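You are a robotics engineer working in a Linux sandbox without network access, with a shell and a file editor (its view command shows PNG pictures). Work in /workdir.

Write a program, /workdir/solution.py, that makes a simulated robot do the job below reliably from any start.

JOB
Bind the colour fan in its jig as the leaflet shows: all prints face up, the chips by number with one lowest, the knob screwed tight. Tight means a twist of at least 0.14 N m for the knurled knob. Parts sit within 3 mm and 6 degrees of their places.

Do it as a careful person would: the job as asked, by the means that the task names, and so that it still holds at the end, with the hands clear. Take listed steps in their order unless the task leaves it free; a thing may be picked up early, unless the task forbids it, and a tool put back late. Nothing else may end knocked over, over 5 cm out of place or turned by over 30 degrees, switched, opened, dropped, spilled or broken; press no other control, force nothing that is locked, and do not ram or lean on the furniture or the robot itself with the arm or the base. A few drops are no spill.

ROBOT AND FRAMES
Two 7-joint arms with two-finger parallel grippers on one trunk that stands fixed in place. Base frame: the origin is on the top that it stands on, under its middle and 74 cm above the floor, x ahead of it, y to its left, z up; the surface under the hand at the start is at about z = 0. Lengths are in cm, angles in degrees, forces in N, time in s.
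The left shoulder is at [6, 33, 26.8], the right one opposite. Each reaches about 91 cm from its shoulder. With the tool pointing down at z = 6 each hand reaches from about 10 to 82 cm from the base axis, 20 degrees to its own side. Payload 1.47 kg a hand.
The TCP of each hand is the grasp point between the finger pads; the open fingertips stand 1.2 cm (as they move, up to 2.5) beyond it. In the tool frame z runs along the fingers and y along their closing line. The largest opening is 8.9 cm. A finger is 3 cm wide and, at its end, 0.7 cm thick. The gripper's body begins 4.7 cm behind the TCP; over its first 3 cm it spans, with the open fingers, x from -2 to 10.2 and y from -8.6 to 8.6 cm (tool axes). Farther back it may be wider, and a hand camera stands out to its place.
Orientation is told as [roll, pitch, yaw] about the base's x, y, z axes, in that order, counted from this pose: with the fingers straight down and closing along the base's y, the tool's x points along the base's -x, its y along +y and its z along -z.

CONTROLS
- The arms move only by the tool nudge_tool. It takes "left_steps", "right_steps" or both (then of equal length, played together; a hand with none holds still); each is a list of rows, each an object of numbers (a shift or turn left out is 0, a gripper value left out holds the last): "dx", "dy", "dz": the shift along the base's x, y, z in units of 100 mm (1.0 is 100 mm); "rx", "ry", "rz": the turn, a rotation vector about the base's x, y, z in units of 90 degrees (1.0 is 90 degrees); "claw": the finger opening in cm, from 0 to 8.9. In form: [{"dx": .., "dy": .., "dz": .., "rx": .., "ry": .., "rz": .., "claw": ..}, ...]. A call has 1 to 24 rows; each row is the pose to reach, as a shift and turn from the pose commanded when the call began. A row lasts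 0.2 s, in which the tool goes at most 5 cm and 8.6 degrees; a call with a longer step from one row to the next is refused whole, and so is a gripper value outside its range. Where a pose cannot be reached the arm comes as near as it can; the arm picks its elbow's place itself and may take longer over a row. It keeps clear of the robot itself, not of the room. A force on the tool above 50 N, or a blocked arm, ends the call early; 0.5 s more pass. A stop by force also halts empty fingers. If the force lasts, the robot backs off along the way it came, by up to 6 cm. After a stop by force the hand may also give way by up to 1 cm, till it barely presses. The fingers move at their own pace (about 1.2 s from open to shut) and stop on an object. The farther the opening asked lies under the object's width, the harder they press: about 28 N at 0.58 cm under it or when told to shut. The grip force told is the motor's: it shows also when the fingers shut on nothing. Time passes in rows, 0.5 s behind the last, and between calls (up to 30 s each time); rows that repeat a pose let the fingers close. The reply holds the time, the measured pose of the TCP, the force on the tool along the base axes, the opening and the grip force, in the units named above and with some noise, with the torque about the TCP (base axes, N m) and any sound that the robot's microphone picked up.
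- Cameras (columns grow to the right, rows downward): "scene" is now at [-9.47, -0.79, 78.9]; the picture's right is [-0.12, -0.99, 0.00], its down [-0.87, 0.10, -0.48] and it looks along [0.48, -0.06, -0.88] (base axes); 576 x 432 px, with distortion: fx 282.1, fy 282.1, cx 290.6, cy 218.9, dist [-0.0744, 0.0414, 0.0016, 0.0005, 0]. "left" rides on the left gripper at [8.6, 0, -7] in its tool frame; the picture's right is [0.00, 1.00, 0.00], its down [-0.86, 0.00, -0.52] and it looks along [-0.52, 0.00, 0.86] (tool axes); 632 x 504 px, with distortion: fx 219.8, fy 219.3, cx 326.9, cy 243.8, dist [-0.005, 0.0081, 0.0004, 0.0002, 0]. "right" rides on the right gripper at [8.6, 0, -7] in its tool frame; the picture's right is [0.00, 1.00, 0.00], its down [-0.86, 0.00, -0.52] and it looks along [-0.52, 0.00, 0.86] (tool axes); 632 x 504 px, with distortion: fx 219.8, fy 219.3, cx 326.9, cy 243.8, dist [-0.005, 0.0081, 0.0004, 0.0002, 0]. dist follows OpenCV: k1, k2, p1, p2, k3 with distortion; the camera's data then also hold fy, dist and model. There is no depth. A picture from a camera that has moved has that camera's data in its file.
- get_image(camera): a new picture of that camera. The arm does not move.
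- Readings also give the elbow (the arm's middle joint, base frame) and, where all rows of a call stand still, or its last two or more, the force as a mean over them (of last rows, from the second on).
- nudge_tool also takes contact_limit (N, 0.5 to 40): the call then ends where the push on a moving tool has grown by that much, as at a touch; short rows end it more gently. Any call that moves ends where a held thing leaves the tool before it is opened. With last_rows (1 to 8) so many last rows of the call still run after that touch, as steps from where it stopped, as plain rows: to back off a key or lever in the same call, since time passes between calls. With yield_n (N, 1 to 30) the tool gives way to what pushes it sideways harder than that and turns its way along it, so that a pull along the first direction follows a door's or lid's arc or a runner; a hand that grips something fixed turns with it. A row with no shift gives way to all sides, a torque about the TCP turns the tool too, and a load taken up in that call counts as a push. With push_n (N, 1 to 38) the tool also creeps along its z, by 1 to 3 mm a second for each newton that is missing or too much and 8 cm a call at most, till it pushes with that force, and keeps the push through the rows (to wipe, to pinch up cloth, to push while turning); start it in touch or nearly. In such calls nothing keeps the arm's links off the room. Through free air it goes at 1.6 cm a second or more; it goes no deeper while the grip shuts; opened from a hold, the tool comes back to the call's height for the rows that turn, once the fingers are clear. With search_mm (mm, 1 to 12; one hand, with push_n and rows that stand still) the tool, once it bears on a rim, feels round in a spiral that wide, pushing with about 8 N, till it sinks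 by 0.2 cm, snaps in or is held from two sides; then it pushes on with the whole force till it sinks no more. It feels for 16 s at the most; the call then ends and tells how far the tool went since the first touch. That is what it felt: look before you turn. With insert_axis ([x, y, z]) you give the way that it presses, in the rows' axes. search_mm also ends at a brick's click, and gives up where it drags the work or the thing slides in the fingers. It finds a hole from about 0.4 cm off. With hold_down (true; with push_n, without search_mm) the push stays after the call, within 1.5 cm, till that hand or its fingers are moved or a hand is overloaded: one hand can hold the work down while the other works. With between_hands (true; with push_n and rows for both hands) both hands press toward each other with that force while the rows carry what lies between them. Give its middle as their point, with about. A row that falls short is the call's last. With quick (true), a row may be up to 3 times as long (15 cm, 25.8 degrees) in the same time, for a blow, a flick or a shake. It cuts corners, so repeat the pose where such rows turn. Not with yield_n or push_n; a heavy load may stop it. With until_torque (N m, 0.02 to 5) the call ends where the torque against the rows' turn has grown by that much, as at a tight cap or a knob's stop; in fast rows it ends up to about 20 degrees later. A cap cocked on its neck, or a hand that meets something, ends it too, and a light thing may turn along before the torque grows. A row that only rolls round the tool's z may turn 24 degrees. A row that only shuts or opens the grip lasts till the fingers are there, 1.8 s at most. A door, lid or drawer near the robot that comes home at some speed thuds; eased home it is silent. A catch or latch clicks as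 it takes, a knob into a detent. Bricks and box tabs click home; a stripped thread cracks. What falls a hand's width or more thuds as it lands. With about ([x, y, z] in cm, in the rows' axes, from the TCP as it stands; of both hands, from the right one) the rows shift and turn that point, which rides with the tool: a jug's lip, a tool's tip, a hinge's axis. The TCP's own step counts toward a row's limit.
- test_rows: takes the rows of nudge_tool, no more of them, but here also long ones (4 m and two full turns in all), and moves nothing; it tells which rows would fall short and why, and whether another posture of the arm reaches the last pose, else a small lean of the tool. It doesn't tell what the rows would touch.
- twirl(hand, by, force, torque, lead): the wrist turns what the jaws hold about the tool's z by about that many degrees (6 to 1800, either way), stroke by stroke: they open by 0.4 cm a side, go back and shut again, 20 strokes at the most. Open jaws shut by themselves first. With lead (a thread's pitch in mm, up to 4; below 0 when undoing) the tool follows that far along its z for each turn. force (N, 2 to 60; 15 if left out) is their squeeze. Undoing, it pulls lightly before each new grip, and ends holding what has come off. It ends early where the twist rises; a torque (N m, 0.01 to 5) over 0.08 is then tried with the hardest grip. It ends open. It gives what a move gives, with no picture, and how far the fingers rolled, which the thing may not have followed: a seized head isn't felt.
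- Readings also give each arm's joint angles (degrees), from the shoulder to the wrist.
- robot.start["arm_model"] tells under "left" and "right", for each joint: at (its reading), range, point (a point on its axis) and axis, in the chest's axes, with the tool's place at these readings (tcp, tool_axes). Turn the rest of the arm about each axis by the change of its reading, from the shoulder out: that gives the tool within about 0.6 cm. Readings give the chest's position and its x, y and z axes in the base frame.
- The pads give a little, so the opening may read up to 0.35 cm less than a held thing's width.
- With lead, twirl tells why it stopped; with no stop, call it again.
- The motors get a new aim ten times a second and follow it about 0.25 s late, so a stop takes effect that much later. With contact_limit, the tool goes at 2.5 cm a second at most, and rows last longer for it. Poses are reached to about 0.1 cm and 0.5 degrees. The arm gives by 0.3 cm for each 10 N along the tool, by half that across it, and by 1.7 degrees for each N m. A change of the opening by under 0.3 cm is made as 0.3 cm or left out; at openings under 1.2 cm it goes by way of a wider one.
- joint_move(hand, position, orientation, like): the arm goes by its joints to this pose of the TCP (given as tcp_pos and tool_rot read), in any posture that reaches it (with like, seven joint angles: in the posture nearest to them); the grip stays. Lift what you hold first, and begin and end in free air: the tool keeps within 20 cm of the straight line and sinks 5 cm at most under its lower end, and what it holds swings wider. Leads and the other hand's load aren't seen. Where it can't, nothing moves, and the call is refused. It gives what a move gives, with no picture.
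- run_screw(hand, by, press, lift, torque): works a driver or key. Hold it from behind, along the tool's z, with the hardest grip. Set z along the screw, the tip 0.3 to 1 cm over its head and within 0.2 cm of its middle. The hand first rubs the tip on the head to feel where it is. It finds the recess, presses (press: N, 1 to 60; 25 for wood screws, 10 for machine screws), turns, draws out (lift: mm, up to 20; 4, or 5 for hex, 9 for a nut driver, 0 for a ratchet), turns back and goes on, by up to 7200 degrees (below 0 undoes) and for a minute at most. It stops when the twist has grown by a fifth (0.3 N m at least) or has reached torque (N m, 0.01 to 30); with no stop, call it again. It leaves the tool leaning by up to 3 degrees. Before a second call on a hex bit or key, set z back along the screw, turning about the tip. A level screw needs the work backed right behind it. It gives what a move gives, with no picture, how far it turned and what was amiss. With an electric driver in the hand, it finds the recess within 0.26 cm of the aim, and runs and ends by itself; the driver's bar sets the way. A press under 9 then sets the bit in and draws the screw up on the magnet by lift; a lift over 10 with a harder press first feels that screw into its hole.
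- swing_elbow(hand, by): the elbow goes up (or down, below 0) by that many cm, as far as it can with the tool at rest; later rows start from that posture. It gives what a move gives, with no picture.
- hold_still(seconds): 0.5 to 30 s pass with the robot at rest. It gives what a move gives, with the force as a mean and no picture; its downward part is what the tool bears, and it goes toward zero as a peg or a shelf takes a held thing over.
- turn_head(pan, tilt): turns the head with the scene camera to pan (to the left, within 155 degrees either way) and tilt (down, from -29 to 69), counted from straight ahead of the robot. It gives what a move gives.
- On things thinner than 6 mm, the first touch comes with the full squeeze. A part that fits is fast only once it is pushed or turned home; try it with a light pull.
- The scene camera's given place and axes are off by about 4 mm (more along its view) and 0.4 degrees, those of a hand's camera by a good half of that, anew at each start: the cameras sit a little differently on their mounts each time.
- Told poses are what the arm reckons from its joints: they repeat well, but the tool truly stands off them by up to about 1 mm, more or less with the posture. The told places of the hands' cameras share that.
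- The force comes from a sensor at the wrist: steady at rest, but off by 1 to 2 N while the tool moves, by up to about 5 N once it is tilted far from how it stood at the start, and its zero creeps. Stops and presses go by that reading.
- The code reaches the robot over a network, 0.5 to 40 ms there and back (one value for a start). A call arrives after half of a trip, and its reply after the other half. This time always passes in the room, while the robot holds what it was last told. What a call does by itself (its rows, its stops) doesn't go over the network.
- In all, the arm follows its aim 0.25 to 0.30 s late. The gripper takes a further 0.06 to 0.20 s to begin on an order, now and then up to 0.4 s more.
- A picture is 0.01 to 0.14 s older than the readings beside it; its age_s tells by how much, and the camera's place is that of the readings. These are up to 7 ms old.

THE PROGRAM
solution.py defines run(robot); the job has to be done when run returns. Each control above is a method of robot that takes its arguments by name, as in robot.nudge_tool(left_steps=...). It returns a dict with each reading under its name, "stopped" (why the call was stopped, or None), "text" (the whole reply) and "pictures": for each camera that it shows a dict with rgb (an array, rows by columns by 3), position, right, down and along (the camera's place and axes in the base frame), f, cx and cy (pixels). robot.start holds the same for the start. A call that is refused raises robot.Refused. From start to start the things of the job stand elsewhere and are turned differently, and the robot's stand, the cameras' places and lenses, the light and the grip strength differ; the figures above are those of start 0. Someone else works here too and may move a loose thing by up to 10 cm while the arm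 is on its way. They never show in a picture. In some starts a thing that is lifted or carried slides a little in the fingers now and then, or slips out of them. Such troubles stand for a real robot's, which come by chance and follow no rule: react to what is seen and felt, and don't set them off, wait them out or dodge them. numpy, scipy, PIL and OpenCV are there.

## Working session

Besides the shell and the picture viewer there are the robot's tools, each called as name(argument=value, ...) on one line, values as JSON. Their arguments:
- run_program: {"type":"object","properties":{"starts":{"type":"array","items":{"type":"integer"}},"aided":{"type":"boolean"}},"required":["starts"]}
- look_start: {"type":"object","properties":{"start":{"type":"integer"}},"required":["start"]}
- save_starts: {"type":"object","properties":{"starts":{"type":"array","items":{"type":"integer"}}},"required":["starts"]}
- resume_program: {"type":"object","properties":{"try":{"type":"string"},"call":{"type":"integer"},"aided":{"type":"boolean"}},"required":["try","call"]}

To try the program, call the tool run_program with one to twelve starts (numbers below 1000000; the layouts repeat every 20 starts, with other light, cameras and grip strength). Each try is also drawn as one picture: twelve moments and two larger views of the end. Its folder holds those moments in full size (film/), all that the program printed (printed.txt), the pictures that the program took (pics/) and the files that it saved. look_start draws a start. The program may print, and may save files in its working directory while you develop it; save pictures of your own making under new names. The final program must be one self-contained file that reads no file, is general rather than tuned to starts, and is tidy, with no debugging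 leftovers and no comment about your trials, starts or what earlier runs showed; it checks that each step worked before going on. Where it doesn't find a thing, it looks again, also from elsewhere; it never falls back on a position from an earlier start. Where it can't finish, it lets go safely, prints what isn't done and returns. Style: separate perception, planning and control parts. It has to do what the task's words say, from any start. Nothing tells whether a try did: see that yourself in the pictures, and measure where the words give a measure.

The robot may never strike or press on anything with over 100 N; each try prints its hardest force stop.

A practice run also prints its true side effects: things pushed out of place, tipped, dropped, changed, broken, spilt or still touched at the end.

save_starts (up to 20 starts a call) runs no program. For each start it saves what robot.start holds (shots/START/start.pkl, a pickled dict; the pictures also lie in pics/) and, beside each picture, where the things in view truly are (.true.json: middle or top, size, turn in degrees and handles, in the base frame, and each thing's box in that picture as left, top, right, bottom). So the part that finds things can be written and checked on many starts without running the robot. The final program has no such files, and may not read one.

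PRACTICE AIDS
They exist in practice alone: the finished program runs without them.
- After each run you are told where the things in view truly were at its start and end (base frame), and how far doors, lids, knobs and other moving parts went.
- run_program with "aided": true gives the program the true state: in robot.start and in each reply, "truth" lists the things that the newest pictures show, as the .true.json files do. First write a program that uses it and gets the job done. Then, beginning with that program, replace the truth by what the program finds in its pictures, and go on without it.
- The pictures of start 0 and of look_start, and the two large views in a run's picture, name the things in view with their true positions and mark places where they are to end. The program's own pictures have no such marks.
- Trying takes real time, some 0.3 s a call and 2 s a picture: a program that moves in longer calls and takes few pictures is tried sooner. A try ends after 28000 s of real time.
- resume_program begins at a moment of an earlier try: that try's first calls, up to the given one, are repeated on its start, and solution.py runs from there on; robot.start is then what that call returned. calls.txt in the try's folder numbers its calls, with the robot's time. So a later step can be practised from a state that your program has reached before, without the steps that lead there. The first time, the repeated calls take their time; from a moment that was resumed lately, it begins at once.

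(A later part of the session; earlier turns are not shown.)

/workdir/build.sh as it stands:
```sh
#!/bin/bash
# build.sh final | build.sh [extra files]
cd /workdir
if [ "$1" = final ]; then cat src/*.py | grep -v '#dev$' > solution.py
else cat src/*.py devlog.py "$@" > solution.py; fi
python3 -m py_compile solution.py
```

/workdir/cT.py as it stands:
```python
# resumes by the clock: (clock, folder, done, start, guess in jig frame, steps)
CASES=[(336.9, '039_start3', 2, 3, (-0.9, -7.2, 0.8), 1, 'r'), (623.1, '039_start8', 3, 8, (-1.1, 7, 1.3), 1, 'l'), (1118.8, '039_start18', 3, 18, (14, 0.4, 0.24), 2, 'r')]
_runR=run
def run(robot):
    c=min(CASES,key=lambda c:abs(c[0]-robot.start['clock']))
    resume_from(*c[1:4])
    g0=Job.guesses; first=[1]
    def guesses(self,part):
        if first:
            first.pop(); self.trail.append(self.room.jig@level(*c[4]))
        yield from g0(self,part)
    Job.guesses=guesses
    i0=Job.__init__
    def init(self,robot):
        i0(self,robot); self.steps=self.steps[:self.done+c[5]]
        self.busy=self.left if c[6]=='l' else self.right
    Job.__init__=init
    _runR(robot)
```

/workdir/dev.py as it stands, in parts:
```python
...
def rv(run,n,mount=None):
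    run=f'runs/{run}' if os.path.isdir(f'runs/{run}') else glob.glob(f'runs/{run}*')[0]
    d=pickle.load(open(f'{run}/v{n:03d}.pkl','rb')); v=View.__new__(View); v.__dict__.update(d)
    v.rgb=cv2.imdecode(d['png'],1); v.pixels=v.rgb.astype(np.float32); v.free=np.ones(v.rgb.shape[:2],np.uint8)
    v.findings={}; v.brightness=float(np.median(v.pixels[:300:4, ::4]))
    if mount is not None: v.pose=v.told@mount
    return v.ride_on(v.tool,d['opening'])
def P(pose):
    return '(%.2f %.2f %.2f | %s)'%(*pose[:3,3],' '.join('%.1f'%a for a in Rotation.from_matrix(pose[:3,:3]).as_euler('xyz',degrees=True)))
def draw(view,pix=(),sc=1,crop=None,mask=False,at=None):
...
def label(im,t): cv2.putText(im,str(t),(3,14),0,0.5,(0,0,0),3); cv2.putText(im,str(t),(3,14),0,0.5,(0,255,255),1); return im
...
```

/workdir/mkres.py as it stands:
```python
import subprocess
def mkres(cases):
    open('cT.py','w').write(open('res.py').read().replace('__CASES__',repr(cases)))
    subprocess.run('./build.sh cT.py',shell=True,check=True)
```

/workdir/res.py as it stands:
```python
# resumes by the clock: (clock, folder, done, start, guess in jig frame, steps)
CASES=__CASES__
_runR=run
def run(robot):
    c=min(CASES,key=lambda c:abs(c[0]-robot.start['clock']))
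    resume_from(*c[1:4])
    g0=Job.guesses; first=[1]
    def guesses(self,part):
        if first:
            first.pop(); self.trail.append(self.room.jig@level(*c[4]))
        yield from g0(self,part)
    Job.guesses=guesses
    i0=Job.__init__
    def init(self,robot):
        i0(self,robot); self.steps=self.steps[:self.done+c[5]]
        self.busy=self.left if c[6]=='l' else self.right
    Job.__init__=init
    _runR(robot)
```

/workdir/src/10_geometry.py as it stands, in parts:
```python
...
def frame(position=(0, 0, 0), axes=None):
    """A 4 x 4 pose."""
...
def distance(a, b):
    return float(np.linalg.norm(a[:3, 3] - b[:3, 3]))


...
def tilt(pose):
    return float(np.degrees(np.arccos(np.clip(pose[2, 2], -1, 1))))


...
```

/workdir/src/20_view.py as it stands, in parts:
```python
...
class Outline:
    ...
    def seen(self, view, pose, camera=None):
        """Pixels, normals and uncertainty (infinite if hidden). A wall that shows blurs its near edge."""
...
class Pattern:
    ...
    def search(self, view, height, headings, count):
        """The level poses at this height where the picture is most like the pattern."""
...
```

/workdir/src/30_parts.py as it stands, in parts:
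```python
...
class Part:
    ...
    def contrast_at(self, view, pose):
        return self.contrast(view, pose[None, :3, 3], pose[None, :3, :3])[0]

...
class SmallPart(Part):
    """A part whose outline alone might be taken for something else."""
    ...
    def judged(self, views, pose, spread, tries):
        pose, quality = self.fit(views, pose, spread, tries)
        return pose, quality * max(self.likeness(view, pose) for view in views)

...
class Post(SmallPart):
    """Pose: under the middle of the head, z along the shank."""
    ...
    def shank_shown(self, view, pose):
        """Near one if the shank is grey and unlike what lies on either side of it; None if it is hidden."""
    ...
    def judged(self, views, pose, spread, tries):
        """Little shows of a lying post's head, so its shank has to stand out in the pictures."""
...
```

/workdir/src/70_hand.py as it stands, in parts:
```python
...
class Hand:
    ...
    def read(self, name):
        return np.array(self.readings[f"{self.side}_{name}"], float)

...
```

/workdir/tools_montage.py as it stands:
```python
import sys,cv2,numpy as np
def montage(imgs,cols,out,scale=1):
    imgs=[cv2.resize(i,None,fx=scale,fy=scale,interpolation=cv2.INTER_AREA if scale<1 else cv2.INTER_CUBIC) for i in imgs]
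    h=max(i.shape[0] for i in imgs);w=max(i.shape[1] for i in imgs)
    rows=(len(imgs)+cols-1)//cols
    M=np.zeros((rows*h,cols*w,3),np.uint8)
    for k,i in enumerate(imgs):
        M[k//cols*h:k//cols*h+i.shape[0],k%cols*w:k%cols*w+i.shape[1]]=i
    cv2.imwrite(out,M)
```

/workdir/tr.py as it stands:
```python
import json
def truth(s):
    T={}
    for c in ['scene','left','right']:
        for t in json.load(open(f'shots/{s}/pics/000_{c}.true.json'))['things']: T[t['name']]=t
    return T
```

View /tmp/mish044.png

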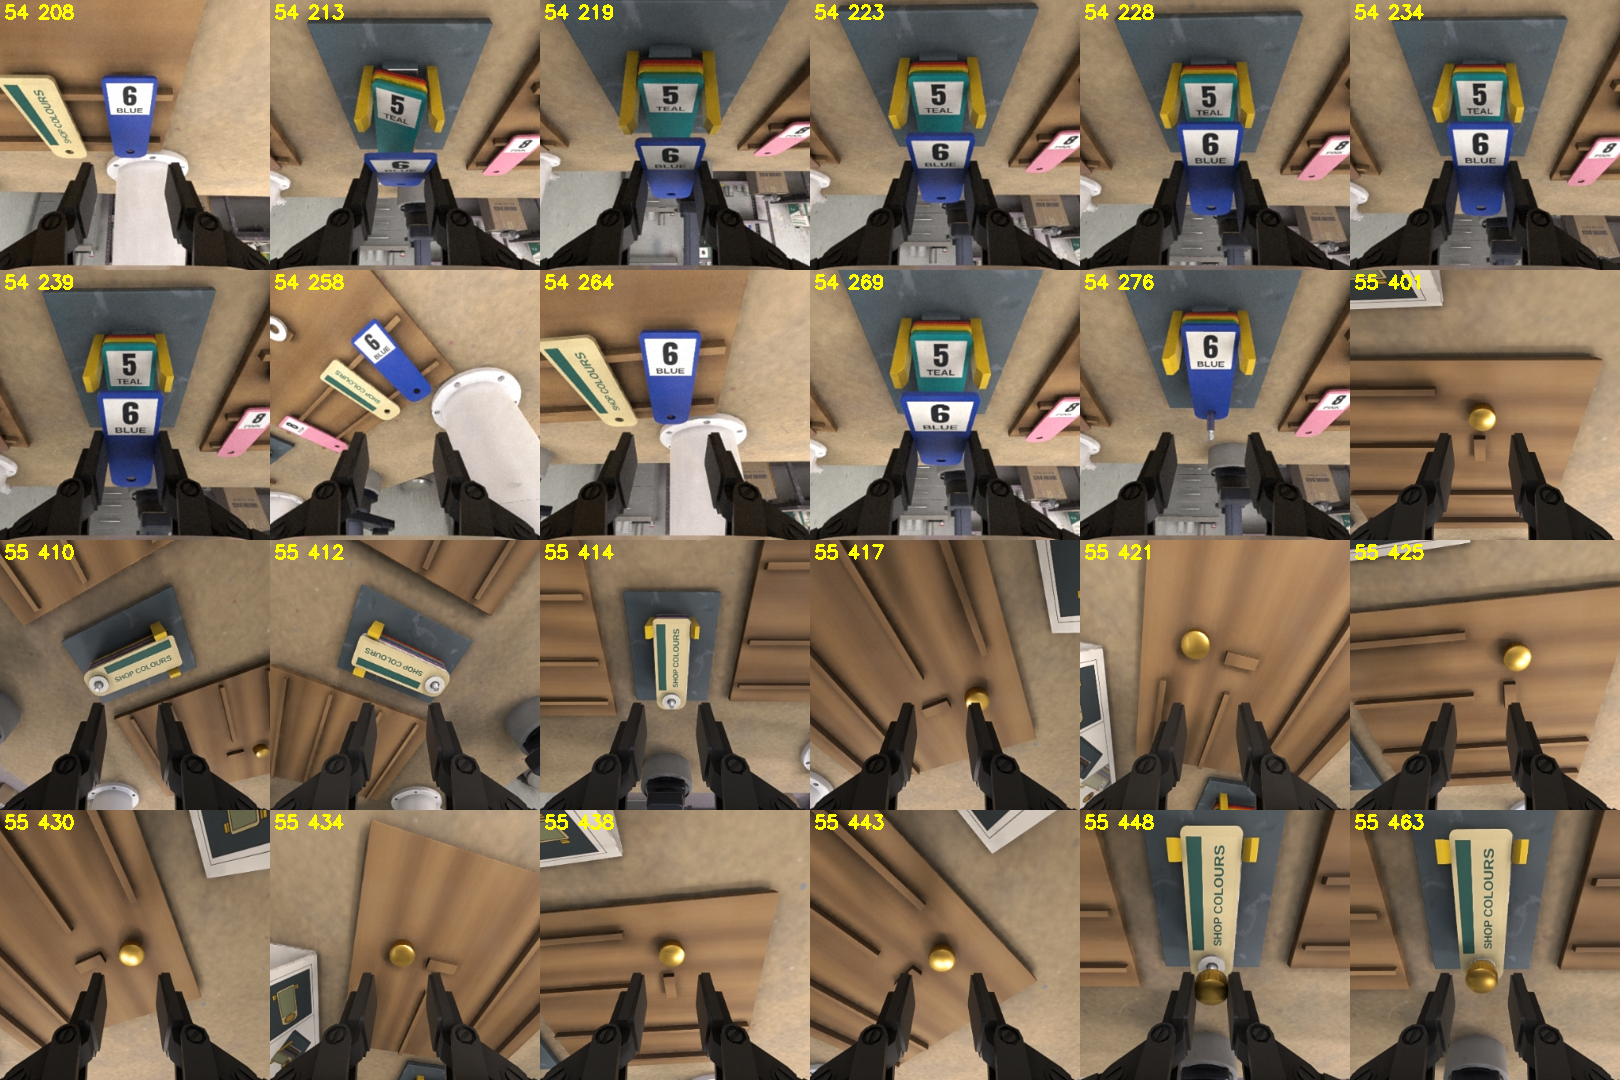

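```bash
cd /workdir && cat devlog.py | head -80; grep -n "CHAOS\|=====\|MISHAP" runs/043_start23/log.txt | head -20 | cut -c1-200; echo; grep -n "CHAOS\|=====\|MISHAP\|drag" runs/043_start34/log.txt | sed -n '/chip 10/,$p' | head -20 | cut -c1-220; cat cT.py | sed -n 2p
```

```text
# ---- development only ----
import pickle as _pk, time as _tm
_LOG=open('log.txt','w')
def log(*a):
    print(*[P(x) if getattr(x,'shape',0)==(4,4) else np.round(x,2).tolist() if isinstance(x,(np.ndarray,float)) else x for x in a],file=_LOG,flush=True)
def P(pose):
    return '(%.2f %.2f %.2f | %s)'%(*pose[:3,3],' '.join('%.1f'%a for a in Rotation.from_matrix(pose[:3,:3]).as_euler('xyz',degrees=True)))
_N=[0,0]
_call0=Hand.call
def _call(self,control,**a):
    _N[0]+=1
    try: r=_call0(self,control,**a)
    except Mishap as e:
        log('  #%d'%_N[0],self.side,control,'REFUSED',str(e)[:300]); raise
    s=self.side
    extra=[l for l in r['text'].split('\n') if not l.startswith(('left_','right_','clock','chest','head pan','left joints','right joints','stopped in'))]
    log('  #%d'%_N[0],s[0],control[:5],{k:v for k,v in a.items() if not k.endswith('steps') and k not in('like','hand','position','orientation')} or '','t',r['clock'],*r[s+'_tcp_pos'],'|',*r[s+'_tool_rot'],'F',*r[s+'_force'],'Tz',r[s+'_wrist_torque'][2],'gap',r[s+'_finger_gap'],r[s+'_finger_force'],'q',*np.round(r[s+'_joint angles']).astype(int).tolist(),'STOP' if r['stopped'] else '',(r['stopped'] or '').replace('the force on the tool changed by as much as was asked','TOUCH').replace("; the commanded pose now lies on the row's line, as far along as the tool got",'')[:200],' '.join(extra)[:400])
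    return r
Hand.call=_call
_look0=Hand.look
def _look(self,name=''):
    _N[0]+=1; _N[1]+=1
    v=_look0(self); v.number=_N[1]
    d={k:x for k,x in v.__dict__.items() if k not in('pixels','rgb','free','tones','brass')}; d['png']=cv2.imencode('.png',v.rgb)[1]; d['opening']=self.opening; d['side']=self.side
    _pk.dump(d,open('v%03d.pkl'%_N[1],'wb')); log('  #%d'%_N[0],'look',self.side,'v%03d'%_N[1],name)
    return v
Hand.look=_look
def resumed(robot,s):
    rd=_pk.load(open(f'/workdir/shots/{s}/start.pkl','rb')); L,R=Hand(robot,'left',rd),Hand(robot,'right',rd)
    log('start keys',list(robot.start.keys())); R.call('hold_still',seconds=0.5)
    return L,R

_run0=run
def run(robot):
    import traceback
    t=_tm.process_time()
    try: _run0(robot)
    except Exception: print(traceback.format_exc()[-900:])
    print('cpu %.0f calls %d looks %d'%(_tm.process_time()-t,_N[0],_N[1]))

import os as _os
def checkpoint(job):
    _pk.dump(dict(done=job.done,room=job.room.__dict__,busy=job.busy and job.busy.side,hands={h.side:(h.mount,h.jig,h.camera) for h in (job.left,job.right)},call=_N[0]),open('ck%02d.pkl'%job.done,'wb'))
def resume_from(folder,done,start):
    """Replaces Job's start by a saved state."""
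    def init(self,robot):
        self.robot=robot; self.readings=_pk.load(open(f'/workdir/shots/{start}/start.pkl','rb'))
        self.left,self.right=(Hand(robot,s,self.readings) for s in('left','right'))
        ck=_pk.load(open(f'/workdir/runs/{folder}/ck{done:02d}.pkl','rb'))
        self.steps=assembly_steps(); self.done=ck['done']; self.overviews={}; self.trail=[]; self.blocked=[]; self.free_side=None
        self.room=Room(ck['room']['jig']); self.room.__dict__.update(ck['room'])
        for h in (self.left,self.right): h.mount,h.jig,h.camera=ck['hands'][h.side]
        self.busy=ck['busy'] and getattr(self,ck['busy'])
        self.readings.update({k:v for k,v in robot.start.items() if k!='arm_model'}); self.right.call('hold_still',seconds=0.5)
    Job.__init__=init; Job.prepare=lambda self:None
50:========= post
77:CHAOS drop post (-2.21 -4.31 7.80 | 0.1 0.1 0.2)
79:MISHAP post CHAOS
347:MISHAP post it is not where it was seen
380:MISHAP post it slipped out of the fingers
460:MISHAP post it is not where it was seen
488:MISHAP post it is not where it was seen
516:MISHAP post it is not where it was seen

896:========= chip 10
909:CHAOS drop chip 10 (1.12 -3.46 8.05 | -0.2 -0.1 0.4)
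911:MISHAP chip 10 CHAOS
932:drag right (29.56 -3.65 2.74 | 180.0 0.0 93.2) [[0.0, -0.0], [8.99, 0.33], [-0.15, 4.19]]
968:MISHAP chip 10 the fingers did not get hold of it
994:MISHAP chip 10 it slipped out of the fingers
1022:MISHAP chip 10 it slipped out of the fingers
1044:drag right (38.25 -0.45 2.74 | 180.0 0.0 125.8) [[-0.11, 3.0]]
1076:MISHAP chip 10 it slipped out of the fingers
1104:MISHAP chip 10 it slipped out of the fingers
1133:MISHAP chip 10 it slipped out of the fingers
1155:drag right (37.92 0.33 2.74 | 180.0 0.0 135.0) [[0.09, -3.0]]
1187:MISHAP chip 10 it slipped out of the fingers
1215:MISHAP chip 10 it slipped out of the fingers
1243:MISHAP chip 10 it slipped out of the fingers
1264:drag right (38.38 -0.81 2.74 | 180.0 0.0 136.0) [[-3.0, -0.01]]
1296:MISHAP chip 10 it slipped out of the fingers
1324:MISHAP chip 10 it slipped out of the fingers
1353:MISHAP chip 10 it slipped out of the fingers
CASES=[(336.9, '039_start3', 2, 3, (-0.9, -7.2, 0.8), 1, 'r'), (623.1, '039_start8', 3, 8, (-1.1, 7, 1.3), 1, 'l'), (1118.8, '039_start18', 3, 18, (14, 0.4, 0.24), 2, 'r')]
```

```bash
cd /workdir && sed -n 76,83p runs/043_start23/log.txt | cut -c1-170; echo; sed -n 907,915p runs/043_start34/log.txt | cut -c1-170; sed -n 70,76p runs/043_start23/calls.txt >/dev/null; grep -n "" runs/043_start23/calls.txt | sed -n 66,76p; grep -n "" runs/043_start34/calls.txt | awk -F'[: ]' '$2>=690 && $2<=720' | head -0; ls runs/043_start23/ck* runs/043_start34/ck*
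```

```text
  #67 r nudge  t 84.4 28.7 -0.34 12.74 | -0.1 0.0 179.6 F 0.8 0.2 -0.1 Tz 0.0 gap 1.67 0.1 q 27 -6 28 141 4 44 52   
CHAOS drop post (-2.21 -4.31 7.80 | 0.1 0.1 0.2)
  #68 r nudge  t 85.8 28.71 -0.34 12.74 | -0.1 0.0 179.6 F 0.7 0.2 -0.2 Tz -0.01 gap 0.37 0.1 q 27 -6 28 141 4 44 52   
MISHAP post CHAOS
  #69 r nudge  t 87.2 28.71 -0.34 12.73 | -0.1 0.0 179.6 F 0.6 0.0 -0.1 Tz -0.01 gap 1.97 0.1 q 27 -6 28 141 4 44 52   
  #70 r nudge  t 88.1 28.67 -0.38 14.01 | -0.1 0.0 179.6 F 0.2 0.1 -0.5 Tz 0.0 gap 1.97 0.1 q 27 -8 28 140 5 47 52   
  #71 r joint  t 90.1 30.98 4.01 16.05 | 0.0 0.1 -115.3 F 0.1 0.3 0.0 Tz 0.0 gap 1.97 0.0 q 41 0 15 128 0 51 -9   
  #72 look right v019 

  #661 r nudge  t 1108.1 32.72 -9.18 4.19 | -0.1 -0.4 -176.9 F -0.3 0.5 -0.9 Tz 0.0 gap 3.6 19.0 q 40 1 2 152 1 27 38   
  #662 r nudge  t 1110.1 28.1 0.55 10.0 | 0.1 -0.3 -178.0 F -0.3 0.5 -1.0 Tz 0.01 gap 4.52 0.1 q 45 -1 11 141 0 40 54   
CHAOS drop chip 10 (1.12 -3.46 8.05 | -0.2 -0.1 0.4)
  #663 r nudge  t 1111.2 28.1 0.54 9.99 | 0.1 -0.3 -177.9 F -0.2 0.5 -1.1 Tz 0.0 gap 3.11 0.0 q 45 -1 11 141 0 40 54   
MISHAP chip 10 CHAOS
  #664 r nudge  t 1112.5 28.1 0.54 9.99 | 0.1 -0.3 -178.0 F -0.3 0.5 -1.2 Tz 0.01 gap 4.81 0.1 q 45 -1 11 141 0 40 54   
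  #665 r nudge  t 1113.7 28.16 0.52 13.97 | 0.1 -0.3 -178.0 F -0.2 0.4 -1.2 Tz 0.0 gap 4.81 0.0 q 45 -6 11 139 2 47 53   
  #666 r joint  t 1115.6 26.28 3.94 16.02 | -0.2 0.0 -113.2 F -0.1 0.4 -0.8 Tz -0.02 gap 4.81 0.0 q 49 -4 12 133 1 51 -7   
  #667 look right v182 
66:66 80.4 s nudge_tool
67:67 84.4 s nudge_tool
68:68 85.8 s nudge_tool
69:69 87.2 s nudge_tool
70:70 88.1 s nudge_tool
71:71 90.1 s joint_move
72:72 90.1 s get_image
73:73 93.5 s joint_move
74:74 93.5 s get_image
75:75 95.6 s joint_move
76:76 95.7 s get_image
runs/043_start23/ck00.pkl
runs/043_start34/ck00.pkl
runs/043_start34/ck01.pkl
runs/043_start34/ck02.pkl
runs/043_start34/ck03.pkl
runs/043_start34/ck04.pkl
runs/043_start34/ck05.pkl
runs/043_start34/ck06.pkl
runs/043_start34/ck07.pkl
runs/043_start34/ck08.pkl
runs/043_start34/ck09.pkl
runs/043_start34/ck10.pkl
runs/043_start34/ck11.pkl
```

```bash
cd /workdir && python3 -c "
from mkres import mkres
mkres([(88.1,'043_start23',0,23,(-2.2,-4.3,2),2,'r'),(1113.7,'043_start34',11,34,(1.1,-3.5,2),2,'r')])"
```

```text
(no output)
```

resume_program(try="043_start23", call=70)

```text
start 23: the program ran to its end; ended at 3959 s after 1708 calls; force stops 0; side effects: none; picture: runs/045_start23/film.png
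truly, at the start (base frame, cm): binding post middle [41.0, -28.4, 3.9], turned -90.0 degrees; back cover middle [38.7, 37.5, 2.2], turned -86.0 degrees; red chip middle [29.3, -15.2, 2.1], turned -90.0 degrees; orange chip middle [25.3, 23.4, 2.1], turned -86.0 degrees; yellow chip middle [43.5, -15.2, 2.1], turned -90.0 degrees; green chip middle [39.9, 17.7, 2.1], turned -86.0 degrees; teal chip middle [24.5, 36.6, 2.1], turned -86.0 degrees; blue chip middle [29.3, -28.4, 2.1], turned -90.0 degrees; purple chip middle [39.1, 30.9, 2.1], turned -86.0 degrees; pink chip middle [29.3, -8.6, 2.1], turned -90.0 degrees; brown chip middle [25.8, 16.8, 2.1], turned -86.0 degrees; grey chip middle [43.5, -8.6, 2.1], turned -90.0 degrees; silver chip middle [24.9, 30.0, 2.1], turned -86.0 degrees; white chip middle [39.5, 24.3, 2.1], turned -86.0 degrees; title cover middle [29.3, -21.8, 2.2], turned -90.0 degrees; nylon washer middle [40.5, -22.0, 2.1], turned -90.0 degrees
truly, at the end (base frame, cm): binding post middle [26.7, 4.0, 4.2], turned -90.0 degrees; back cover middle [30.7, 4.0, 2.2], turned -90.0 degrees; red chip middle [29.4, -15.7, 2.1], turned -81.0 degrees; orange chip middle [25.3, 23.4, 2.1], turned -86.0 degrees; yellow chip middle [43.5, -15.2, 2.1], turned -90.0 degrees; green chip middle [39.9, 17.7, 2.1], turned -86.0 degrees; teal chip middle [24.5, 36.6, 2.1], turned -86.0 degrees; blue chip middle [29.3, -28.4, 2.1], turned -90.0 degrees; pink chip middle [29.3, -8.6, 2.1], turned -90.0 degrees; brown chip middle [25.8, 16.8, 2.1], turned -86.0 degrees; grey chip middle [43.5, -8.6, 2.1], turned -90.0 degrees; silver chip middle [25.0, 30.0, 2.1], turned -86.0 degrees; white chip middle [39.5, 24.3, 2.1], turned -86.0 degrees; title cover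 middle [29.3, -21.8, 2.2], turned -90.0 degrees; nylon washer middle [40.5, -22.0, 2.1], turned -90.0 degrees; knurled knob middle [44.7, -33.8, 1.2], turned 170.0 degrees
post: the fingers did not get hold of it
post: it is not where it was seen
post: it is not where it was seen
post: it is not where it was seen
post: it is not where it was seen
post: it is not where it was seen
post: it is not where it was seen
post: it is not where it was seen
post: it is not where it was seen
post: it is not where it was seen
post: it is not where it was seen
post: the fingers did not get hold of it
post: it is not where it was seen
post: it is not where it was seen
post: it is not where it was seen
post: it is not where it was seen
The fan is bound and the knob is tight.
cpu 1761 calls 1708 looks 449
```

resume_program(try="043_start34", call=665)

```text
start 34: the program ran to its end; ended at 2183 s after 761 calls; force stops 0; side effects: none; picture: runs/046_start34/film.png
truly, at the start (base frame, cm): binding post middle [29.0, -27.7, 3.9], turned 53.0 degrees; back cover middle [37.8, 38.7, 2.2], turned -102.0 degrees; red chip middle [18.3, -16.6, 2.1], turned -87.0 degrees; orange chip middle [21.1, 28.7, 2.1], turned -102.0 degrees; yellow chip middle [32.5, -15.8, 2.1], turned -87.0 degrees; green chip middle [33.6, 19.3, 2.1], turned -102.0 degrees; teal chip middle [23.9, 41.6, 2.1], turned -102.0 degrees; blue chip middle [19.0, -29.7, 2.1], turned -87.0 degrees; purple chip middle [36.4, 32.2, 2.1], turned -102.0 degrees; pink chip middle [18.0, -10.0, 2.1], turned -87.0 degrees; brown chip middle [19.7, 22.3, 2.1], turned -102.0 degrees; grey chip middle [32.2, -9.2, 2.1], turned -87.0 degrees; silver chip middle [22.5, 35.2, 2.1], turned -102.0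 degrees; white chip middle [35.0, 25.8, 2.1], turned -102.0 degrees; title cover middle [18.7, -23.2, 2.2], turned -87.0 degrees; nylon washer middle [29.9, -22.8, 2.1], turned -87.0 degrees
truly, at the end (base frame, cm): binding post middle [21.9, 5.1, 4.3], turned 91.0 degrees; back cover middle [25.9, 4.2, 2.6], turned -90.0 degrees; red chip middle [26.0, 4.2, 2.8], turned -92.0 degrees; orange chip middle [26.0, 4.3, 3.0], turned -93.0 degrees; yellow chip middle [26.0, 4.3, 3.3], turned -94.0 degrees; green chip middle [26.0, 4.4, 3.5], turned -94.0 degrees; teal chip middle [32.4, 12.1, 0.1], turned -87.0 degrees; blue chip middle [26.3, 3.3, 3.9], turned -79.0 degrees; purple chip middle [26.3, 3.4, 4.2], turned -80.0 degrees; pink chip middle [26.6, 3.5, 4.4], turned -81.0 degrees; brown chip middle [26.8, 3.6, 4.6], turned -82.0 degrees; grey chip middle [25.9, 3.5, 4.9], turned -82.0 degrees; silver chip middle [22.5, 35.2, 2.1], turned -102.0 degrees; white chip middle [35.0, 25.8, 2.1], turned -102.0 degrees; title cover middle [18.7, -23.2, 2.2], turned -87.0 degrees; nylon washer middle [29.9, -22.8, 2.1], turned -87.0 degrees
chip 10: it does not lie in its place
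chip 10: it does not lie in its place
chip 10: it does not lie in its place
chip 10: it does not lie in its place
chip 10: it does not lie in its place
chip 10: it does not lie in its place
chip 10: it does not lie in its place
chip 10: it does not lie in its place
chip 10: it does not lie in its place
chip 10: it does not lie in its place
chip 10: it does not lie in its place
chip 10: it does not lie in its place
chip 10: it does not lie in its place
chip 10: it does not lie in its place
chip 10: it does not lie in its place
chip 10: it does not lie in its place
chip 10: it does not lie in its place
Stopped: the chip 10 could not be put in place. Not done: chip 10, chip 11.
cpu 45 calls 761 looks 261
```

```bash
cd /workdir && cp solution_final_044.py solution.py && cmp solution.py runs/044_start52/solution.py && echo restored; grep -n "^inspect\|^confirm\|MISHAP\|^fetch\|^drag\|=====" runs/045_start23/log.txt | awk '!/^[0-9]+:inspect/ || $NF>0.57' | cut -c1-190 | head -90
```

```text
restored
2:========= post
62:inspect post (30.05 31.35 1.99 | -174.2 83.0 -0.0) -> (30.87 31.52 1.65 | -58.5 76.9 119.6) 0.6
67:fetch left (30.87 31.52 1.65 | -58.5 76.9 119.6) take (27.50 31.59 4.06 | 180.0 0.0 -1.2) leave (43.53 0.72 3.34 | 180.0 0.0 90.1)
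69:confirm post (30.87 31.52 1.65 | -58.5 76.9 119.6) -> (30.85 31.54 1.66 | -63.3 76.9 119.6) 0.57
74:MISHAP post the fingers did not get hold of it
138:inspect post (27.27 -13.09 1.99 | -178.9 83.0 48.0) -> (28.03 -13.26 2.76 | 90.0 -34.3 -45.2) 0.77
143:drag right (26.64 -14.65 4.44 | 180.0 0.0 -0.0) [[2.13, 2.12]]
169:inspect post (29.73 -11.54 2.76 | 90.0 -34.3 -45.2) -> (30.11 -11.16 2.51 | 84.5 -45.9 -40.5) 0.7
173:fetch right (30.11 -11.16 2.51 | 84.5 -45.9 -40.5) take (27.74 -13.58 4.73 | 180.0 0.0 45.5) leave (43.54 0.71 3.36 | 180.0 0.0 90.1)
175:confirm post (30.11 -11.16 2.51 | 84.5 -45.9 -40.5) -> (30.13 -11.25 2.43 | 84.9 -45.9 -40.5) 0.77
202:inspect post (43.59 4.08 1.32 | 85.4 -45.7 3.5) -> (44.07 3.91 0.88 | 107.8 -86.7 -21.2) 0.7
207:fetch left (44.07 3.91 0.88 | 107.8 -86.7 -21.2) take (43.80 -0.45 3.20 | -180.0 23.0 -93.5) leave (43.53 6.19 4.55 | 180.0 -64.0 -89.9)
209:confirm post (44.07 3.91 0.88 | 107.8 -86.7 -21.2) -> (44.04 3.56 0.87 | 106.5 -86.7 -21.2) 0.0
210:MISHAP post it is not where it was seen
231:inspect post (44.07 3.91 0.88 | 107.8 -86.7 -21.2) -> (44.11 3.92 0.87 | -90.9 -4.3 175.7) 0.62
235:fetch right (44.11 3.92 0.87 | -90.9 -4.3 175.7) take (43.70 -1.50 2.99 | 180.0 -54.5 85.7) leave (43.53 6.08 5.52 | 180.0 34.0 90.1)
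237:confirm post (44.11 3.92 0.87 | -90.9 -4.3 175.7) -> (43.86 3.94 0.89 | -91.2 -4.2 179.5) 0.21
238:MISHAP post it is not where it was seen
258:inspect post (44.11 3.92 0.87 | -90.9 -4.3 175.7) -> (44.37 4.35 0.52 | 130.2 -66.4 -50.2) 0.6
262:fetch right (44.37 4.35 0.52 | 130.2 -66.4 -50.2) take (43.66 1.14 1.64 | -180.0 0.0 -102.4) leave (43.52 7.38 2.76 | 180.0 0.0 90.1)
264:confirm post (44.37 4.35 0.52 | 130.2 -66.4 -50.2) -> (44.44 4.38 0.51 | 133.3 -66.4 -50.2) 0.06
265:MISHAP post it is not where it was seen
285:inspect post (44.37 4.35 0.52 | 130.2 -66.4 -50.2) -> (43.30 31.64 -0.00 | 5.2 -5.2 172.0) 0.61
302:fetch left (43.25 31.60 0.00 | 0.0 0.0 -4.5) take (43.25 31.60 5.00 | 180.0 0.0 -4.5) leave (26.78 4.07 7.10 | 180.0 0.0 0.1)
304:confirm post (43.25 31.60 0.00 | 0.0 0.0 -4.5) -> (43.42 31.87 0.00 | 0.0 0.0 -1.2) 0.36
305:MISHAP post it is not where it was seen
352:inspect post (44.37 4.35 0.52 | 130.2 -66.4 -50.2) -> (43.86 29.94 1.35 | 6.2 16.2 103.3) 0.73
370:fetch left (43.86 29.94 1.35 | 6.2 16.2 103.3) take (44.13 31.91 6.98 | 180.0 23.0 82.2) leave (43.53 4.32 5.97 | 180.0 5.7 90.1)
372:confirm post (43.86 29.94 1.35 | 6.2 16.2 103.3) -> (43.41 29.98 1.35 | 4.3 16.8 96.8) 0.36
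373:MISHAP post it is not where it was seen
420:inspect post (44.37 4.35 0.52 | 130.2 -66.4 -50.2) -> (44.35 4.45 0.79 | 113.1 -63.4 -31.3) 0.59
425:fetch left (44.35 4.45 0.79 | 113.1 -63.4 -31.3) take (43.57 0.19 2.58 | -180.0 23.0 -100.4) leave (43.53 5.66 4.65 | 180.0 -64.0 -89.9)
427:confirm post (44.35 4.45 0.79 | 113.1 -63.4 -31.3) -> (44.18 4.39 0.85 | 119.9 -63.4 -31.3) 0.0
428:MISHAP post it is not where it was seen
637:inspect post (43.01 12.10 2.00 | 0.0 0.0 0.1) -> (44.34 3.97 0.59 | 158.7 85.4 64.1) 0.8
651:inspect post (44.34 3.97 0.59 | 158.7 85.4 64.1) -> (44.04 3.94 0.86 | -141.8 87.1 125.0) 0.74
655:fetch right (44.04 3.94 0.86 | -141.8 87.1 125.0) take (43.74 -1.51 2.88 | 180.0 -55.4 86.8) leave (43.53 6.06 5.52 | 180.0 34.0 90.1)
657:confirm post (44.04 3.94 0.86 | -141.8 87.1 125.0) -> (44.07 3.99 0.87 | -136.6 87.1 125.0) 0.0
658:MISHAP post it is not where it was seen
1313:inspect post (31.45 -28.66 1.33 | 55.5 -16.9 79.5) -> (35.32 -22.19 1.96 | 85.3 -0.4 -89.0) 0.64
1317:fetch right (35.32 -22.19 1.96 | 85.3 -0.4 -89.0) take (31.94 -22.25 4.24 | -180.0 0.0 -179.0) leave (43.52 7.49 3.08 | 180.0 0.0 90.1)
1319:confirm post (35.32 -22.19 1.96 | 85.3 -0.4 -89.0) -> (35.26 -22.10 1.97 | 85.3 -0.3 -88.1) 0.41
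1320:MISHAP post it is not where it was seen
1565:inspect post (43.09 -27.90 2.00 | 0.0 0.0 0.1) -> (38.15 -2.49 0.96 | -21.4 -5.7 1.8) 0.62
1582:fetch right (38.15 -2.49 0.96 | -21.4 -5.7 1.8) take (37.53 -0.32 6.50 | 180.0 23.0 106.1) leave (43.53 4.10 5.98 | 180.0 0.9 90.1)
1584:confirm post (38.15 -2.49 0.96 | -21.4 -5.7 1.8) -> (37.70 -2.55 0.93 | -21.8 -3.9 6.4) 0.36
1585:MISHAP post it is not where it was seen
1631:inspect post (35.32 -22.19 1.96 | 85.3 -0.4 -89.0) -> (34.78 -21.61 2.02 | 83.5 -8.8 -89.7) 0.61
1635:fetch right (34.78 -21.61 2.02 | 83.5 -8.8 -89.7) take (31.41 -21.56 4.40 | 180.0 0.0 179.3) leave (43.52 7.48 3.29 | 180.0 0.0 90.1)
1637:confirm post (34.78 -21.61 2.02 | 83.5 -8.8 -89.7) -> (34.48 -21.67 2.06 | 83.7 -8.9 -90.7) 0.32
1638:MISHAP post it is not where it was seen
1747:inspect post (44.76 3.97 2.01 | 180.0 83.0 84.0) -> (44.05 3.97 0.88 | 103.2 -76.2 -16.3) 0.69
1752:fetch left (44.05 3.97 0.88 | 103.2 -76.2 -16.3) take (43.79 -0.40 3.09 | -180.0 23.0 -93.5) leave (43.53 6.07 4.58 | 180.0 -64.0 -89.9)
1754:confirm post (44.05 3.97 0.88 | 103.2 -76.2 -16.3) -> (44.16 3.97 0.86 | 104.2 -76.2 -16.3) 0.63
1759:MISHAP post the fingers did not get hold of it
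1780:inspect post (44.05 3.97 0.88 | 103.2 -76.2 -16.3) -> (44.04 4.07 0.81 | 105.7 -77.7 -16.7) 0.64
1784:fetch right (44.04 4.07 0.81 | 105.7 -77.7 -16.7) take (43.91 -1.39 2.76 | 180.0 -56.0 88.6) leave (43.53 6.04 5.52 | 180.0 34.0 90.1)
1786:confirm post (44.04 4.07 0.81 | 105.7 -77.7 -16.7) -> (43.98 4.17 0.83 | 107.6 -77.7 -16.7) 0.41
1787:MISHAP post it is not where it was seen
1807:inspect post (44.04 4.07 0.81 | 105.7 -77.7 -16.7) -> (44.12 4.02 0.67 | 147.6 -83.6 -60.4) 0.65
1812:fetch left (44.12 4.02 0.67 | 147.6 -83.6 -60.4) take (43.92 0.26 2.79 | 180.0 23.0 -93.0) leave (43.53 6.02 3.99 | 180.0 -64.0 -89.9)
1814:confirm post (44.12 4.02 0.67 | 147.6 -83.6 -60.4) -> (44.18 4.06 0.67 | 146.7 -83.6 -60.4) 0.02
1815:MISHAP post it is not where it was seen
1836:inspect post (44.12 4.02 0.67 | 147.6 -83.6 -60.4) -> (44.10 4.10 0.87 | 118.8 -80.5 -30.6) 0.75
1841:drag right (44.03 2.15 2.73 | -180.0 0.0 -90.0) [[0.11, 3.0]]
1867:inspect post (44.20 6.45 0.87 | 118.8 -80.5 -30.6) -> (44.32 7.13 1.43 | 115.7 -58.0 -26.8) 0.61
1872:fetch left (44.32 7.13 1.43 | 115.7 -58.0 -26.8) take (43.98 2.86 3.04 | -180.0 23.0 -94.6) leave (43.53 5.48 4.67 | 180.0 -64.0 -89.9)
1874:confirm post (44.32 7.13 1.43 | 115.7 -58.0 -26.8) -> (44.33 7.07 1.41 | 115.1 -58.0 -26.8) 0.04
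1875:MISHAP post it is not where it was seen
1896:inspect post (44.32 7.13 1.43 | 115.7 -58.0 -26.8) -> (44.21 7.08 0.94 | 148.7 -81.4 -61.8) 0.68
1900:fetch right (44.21 7.08 0.94 | 148.7 -81.4 -61.8) take (43.89 1.59 2.60 | 180.0 -58.4 86.6) leave (43.53 5.98 5.50 | 180.0 34.0 90.1)
1902:confirm post (44.21 7.08 0.94 | 148.7 -81.4 -61.8) -> (44.25 7.44 0.99 | 147.2 -81.4 -61.8) 0.1
1903:MISHAP post it is not where it was seen
1923:inspect post (44.21 7.08 0.94 | 148.7 -81.4 -61.8) -> (44.21 7.10 0.94 | 122.9 -73.5 -35.3) 0.67
1928:fetch left (44.21 7.10 0.94 | 122.9 -73.5 -35.3) take (43.98 3.37 2.89 | -180.0 23.0 -93.5) leave (43.53 5.86 4.04 | 180.0 -64.0 -89.9)
1930:confirm post (44.21 7.10 0.94 | 122.9 -73.5 -35.3) -> (44.31 7.11 0.92 | 124.7 -73.5 -35.3) 0.57
1958:inspect post (43.58 4.06 0.12 | 2.4 -12.2 76.1) -> (43.55 3.95 0.04 | 0.3 0.6 0.8) 0.71
1962:fetch right (43.56 3.94 0.00 | 0.0 0.0 1.1) take (43.56 3.94 5.00 | 180.0 0.0 1.1) leave (26.68 3.99 7.10 | 180.0 0.0 -0.3)
1964:confirm post (43.56 3.94 0.00 | 0.0 0.0 1.1) -> (43.56 3.93 0.00 | 0.0 0.0 1.7) 0.64
1978:========= back cover
1988:fetch left (38.72 37.48 2.30 | 0.0 0.0 3.6) take (39.22 37.51 4.15 | 180.0 0.0 3.6) leave (31.28 4.08 4.75 | 180.0 0.0 0.1)
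1990:confirm back cover (38.72 37.48 2.30 | 0.0 0.0 3.6) -> (38.74 37.53 2.30 | 0.0 0.0 3.9) 0.93
```

```bash
cd /workdir && grep "^inspect\|^realign\|MISHAP\|^fetch\|^drag\|^check\|=====" runs/046_start34/log.txt | cut -c1-170 | head -14; python3 - <<'E'
from dev import *
ims=[label(cv2.resize(draw(rv(r,n))[40:400,120:520],(400,360)),f'{r} v{n}') for r,n in (('043_start34',182),('043_start34',183),('043_start34',184),('046_start34',1),('046_start34',2),('046_start34',3))]
cv2.imwrite('/tmp/b.png',np.vstack([np.hstack(ims[:3]),np.hstack(ims[3:])]))
E
```

```text
========= chip 10
inspect chip 10 (27.50 0.47 2.00 | 0.0 0.0 2.1) -> (30.14 -1.59 1.13 | 179.6 1.3 35.6) 0.93
fetch right (30.12 -1.60 1.20 | 180.0 0.0 35.6) take (28.49 -2.76 3.35 | 180.0 0.0 35.6) leave (26.15 1.92 6.96 | 180.0 0.0 92.1)
realign (-0.09 -0.04 0.00 | 0.0 0.0 0.1) 0.74
inspect chip 10 (25.99 3.70 4.98 | -179.5 0.1 92.3) -> (26.00 3.81 4.74 | 179.6 4.2 92.3) 0.92
fetch right (26.00 3.81 4.74 | 179.6 4.2 92.3) take (26.21 -1.67 7.13 | 179.4 -50.8 92.8) leave (38.69 4.16 9.88 | -180.0 55.0 -87.8)
realign (0.02 -0.02 0.00 | 0.0 0.0 -0.0) 0.82
inspect chip 10 (38.58 7.92 5.25 | 1.0 70.1 93.4) -> (38.72 4.13 0.28 | -0.9 -0.6 91.5) 0.98
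inspect chip 10 (38.71 4.14 0.24 | 0.0 0.0 91.7) -> (38.61 4.11 0.29 | -1.9 -0.1 91.1) 0.97
fetch right (38.60 4.11 0.24 | 0.0 0.0 91.1) take (38.59 4.61 2.15 | 180.0 0.0 91.1) leave (26.45 3.91 7.21 | 180.0 0.0 1.8)
check (-0.07 -0.14 0.10 | 0.1 0.1 0.7) 0.48
inspect chip 10 (25.95 3.90 4.70 | 0.0 0.0 1.8) -> (25.93 3.53 5.02 | -8.6 3.9 7.3) 0.86
MISHAP chip 10 it does not lie in its place
realign (0.02 0.02 0.00 | 0.0 0.0 -0.0) 0.84
```

View /tmp/b.png

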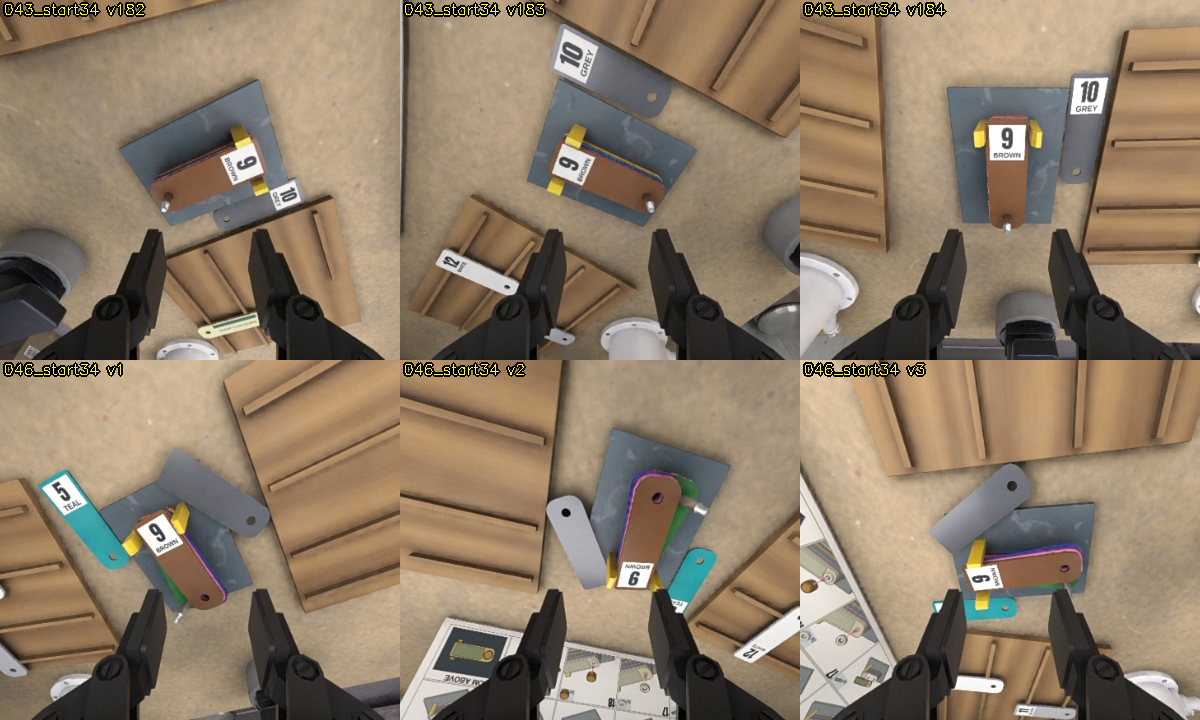

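```bash
cd /workdir && cat > t58.py <<'E'
from dev import *
import re
L=open('runs/045_start23/log.txt').read().split('\n'); C=[]
for i,l in enumerate(L):
    if l.startswith('confirm post'):
        n=int(re.search(r'v(\d+)',L[i-1]).group(1)); v=list(map(float,re.findall(r'-?\d+\.\d+',l)[:6]))
        C.append((n,frame(v[:3],Rotation.from_euler('xyz',v[3:],degrees=True).as_matrix()),float(l.split()[-1])))
post=Post(); ims=[]
for n,pose,q in C:
    if tilt(pose)<45: continue
    v=rv('045_start23',n); spread=np.where(np.abs(pose[2,:3])<0.7,0.15,0)
    p,qq=SmallPart.judged(post,[v],pose,(*spread,*np.where(spread,0,4)),4)
    print(n,P(pose),'logged',q,'plain %.2f'%qq,'shank',post.shank_shown(v,p),'contrast %.2f'%post.contrast_at(v,p),'moved %.2f'%distance(p,pose))
    px,_,s=post.outline.seen(v,p); ims.append(label(cv2.resize(draw(v,[px[np.isfinite(s)]],2,(60,60)),(230,230)),'%d %.2f %.2f'%(n,q,qq)))
while len(ims)%6: ims.append(ims[0]*0)
cv2.imwrite('/tmp/a.png',np.vstack([np.hstack(ims[i:i+6]) for i in range(0,len(ims),6)]))
E
time OMP_NUM_THREADS=1 timeout 300 python3 t58.py; grep -h -A6 -i '"knurled knob"' shots/23/pics/*right*.true.json shots/23/*right*.true.json 2>/dev/null | tr -d ' \n' | cut -c1-200; python3 -c "
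from tr import truth
t=truth(23); print({k:v for k,v in t.items() if 'knob' in k} if isinstance(t,dict) else [x for x in t if 'knob' in str(x)])"
```

```text
15 (30.87 31.52 1.65 | -58.5 76.9 119.6) logged 0.57 plain 0.51 shank 1.0 contrast 0.22 moved 0.03
38 (30.11 -11.16 2.51 | 84.5 -45.9 -40.5) logged 0.77 plain 0.70 shank 1.0 contrast 0.49 moved 0.12
45 (44.07 3.91 0.88 | 107.8 -86.7 -21.2) logged 0.0 plain 0.44 shank 0.0 contrast 0.13 moved 0.36
52 (44.11 3.92 0.87 | -90.9 -4.3 175.7) logged 0.21 plain 0.55 shank 1.0 contrast 0.35 moved 0.05
59 (44.37 4.35 0.52 | 130.2 -66.4 -50.2) logged 0.06 plain 0.40 shank 1.0 contrast 0.13 moved 0.28
98 (44.35 4.45 0.79 | 113.1 -63.4 -31.3) logged 0.0 plain 0.42 shank 0.0 contrast 0.21 moved 0.19
149 (44.04 3.94 0.86 | -141.8 87.1 125.0) logged 0.0 plain 0.63 shank 0.0 contrast 0.17 moved 0.06
296 (35.32 -22.19 1.96 | 85.3 -0.4 -89.0) logged 0.41 plain 0.40 shank 0.0 contrast 0.21 moved 0.27
369 (34.78 -21.61 2.02 | 83.5 -8.8 -89.7) logged 0.32 plain 0.40 shank 1.0 contrast 0.18 moved 0.35
396 (44.05 3.97 0.88 | 103.2 -76.2 -16.3) logged 0.63 plain 0.56 shank 0.9960010051727295 contrast 0.30 moved 0.11
403 (44.04 4.07 0.81 | 105.7 -77.7 -16.7) logged 0.41 plain 0.61 shank 0.30559679865837097 contrast 0.13 moved 0.16
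410 (44.12 4.02 0.67 | 147.6 -83.6 -60.4) logged 0.02 plain 0.54 shank 0.1844204217195511 contrast 0.11 moved 0.08
423 (44.32 7.13 1.43 | 115.7 -58.0 -26.8) logged 0.04 plain 0.33 shank 0.337378591299057 contrast 0.13 moved 0.07
430 (44.21 7.08 0.94 | 148.7 -81.4 -61.8) logged 0.1 plain 0.66 shank 0.9058573246002197 contrast 0.22 moved 0.38
437 (44.21 7.10 0.94 | 122.9 -73.5 -35.3) logged 0.57 plain 0.51 shank 1.0 contrast 0.23 moved 0.17
{}
real	0m1.852s
user	0m1.634s
sys	0m0.172s
```

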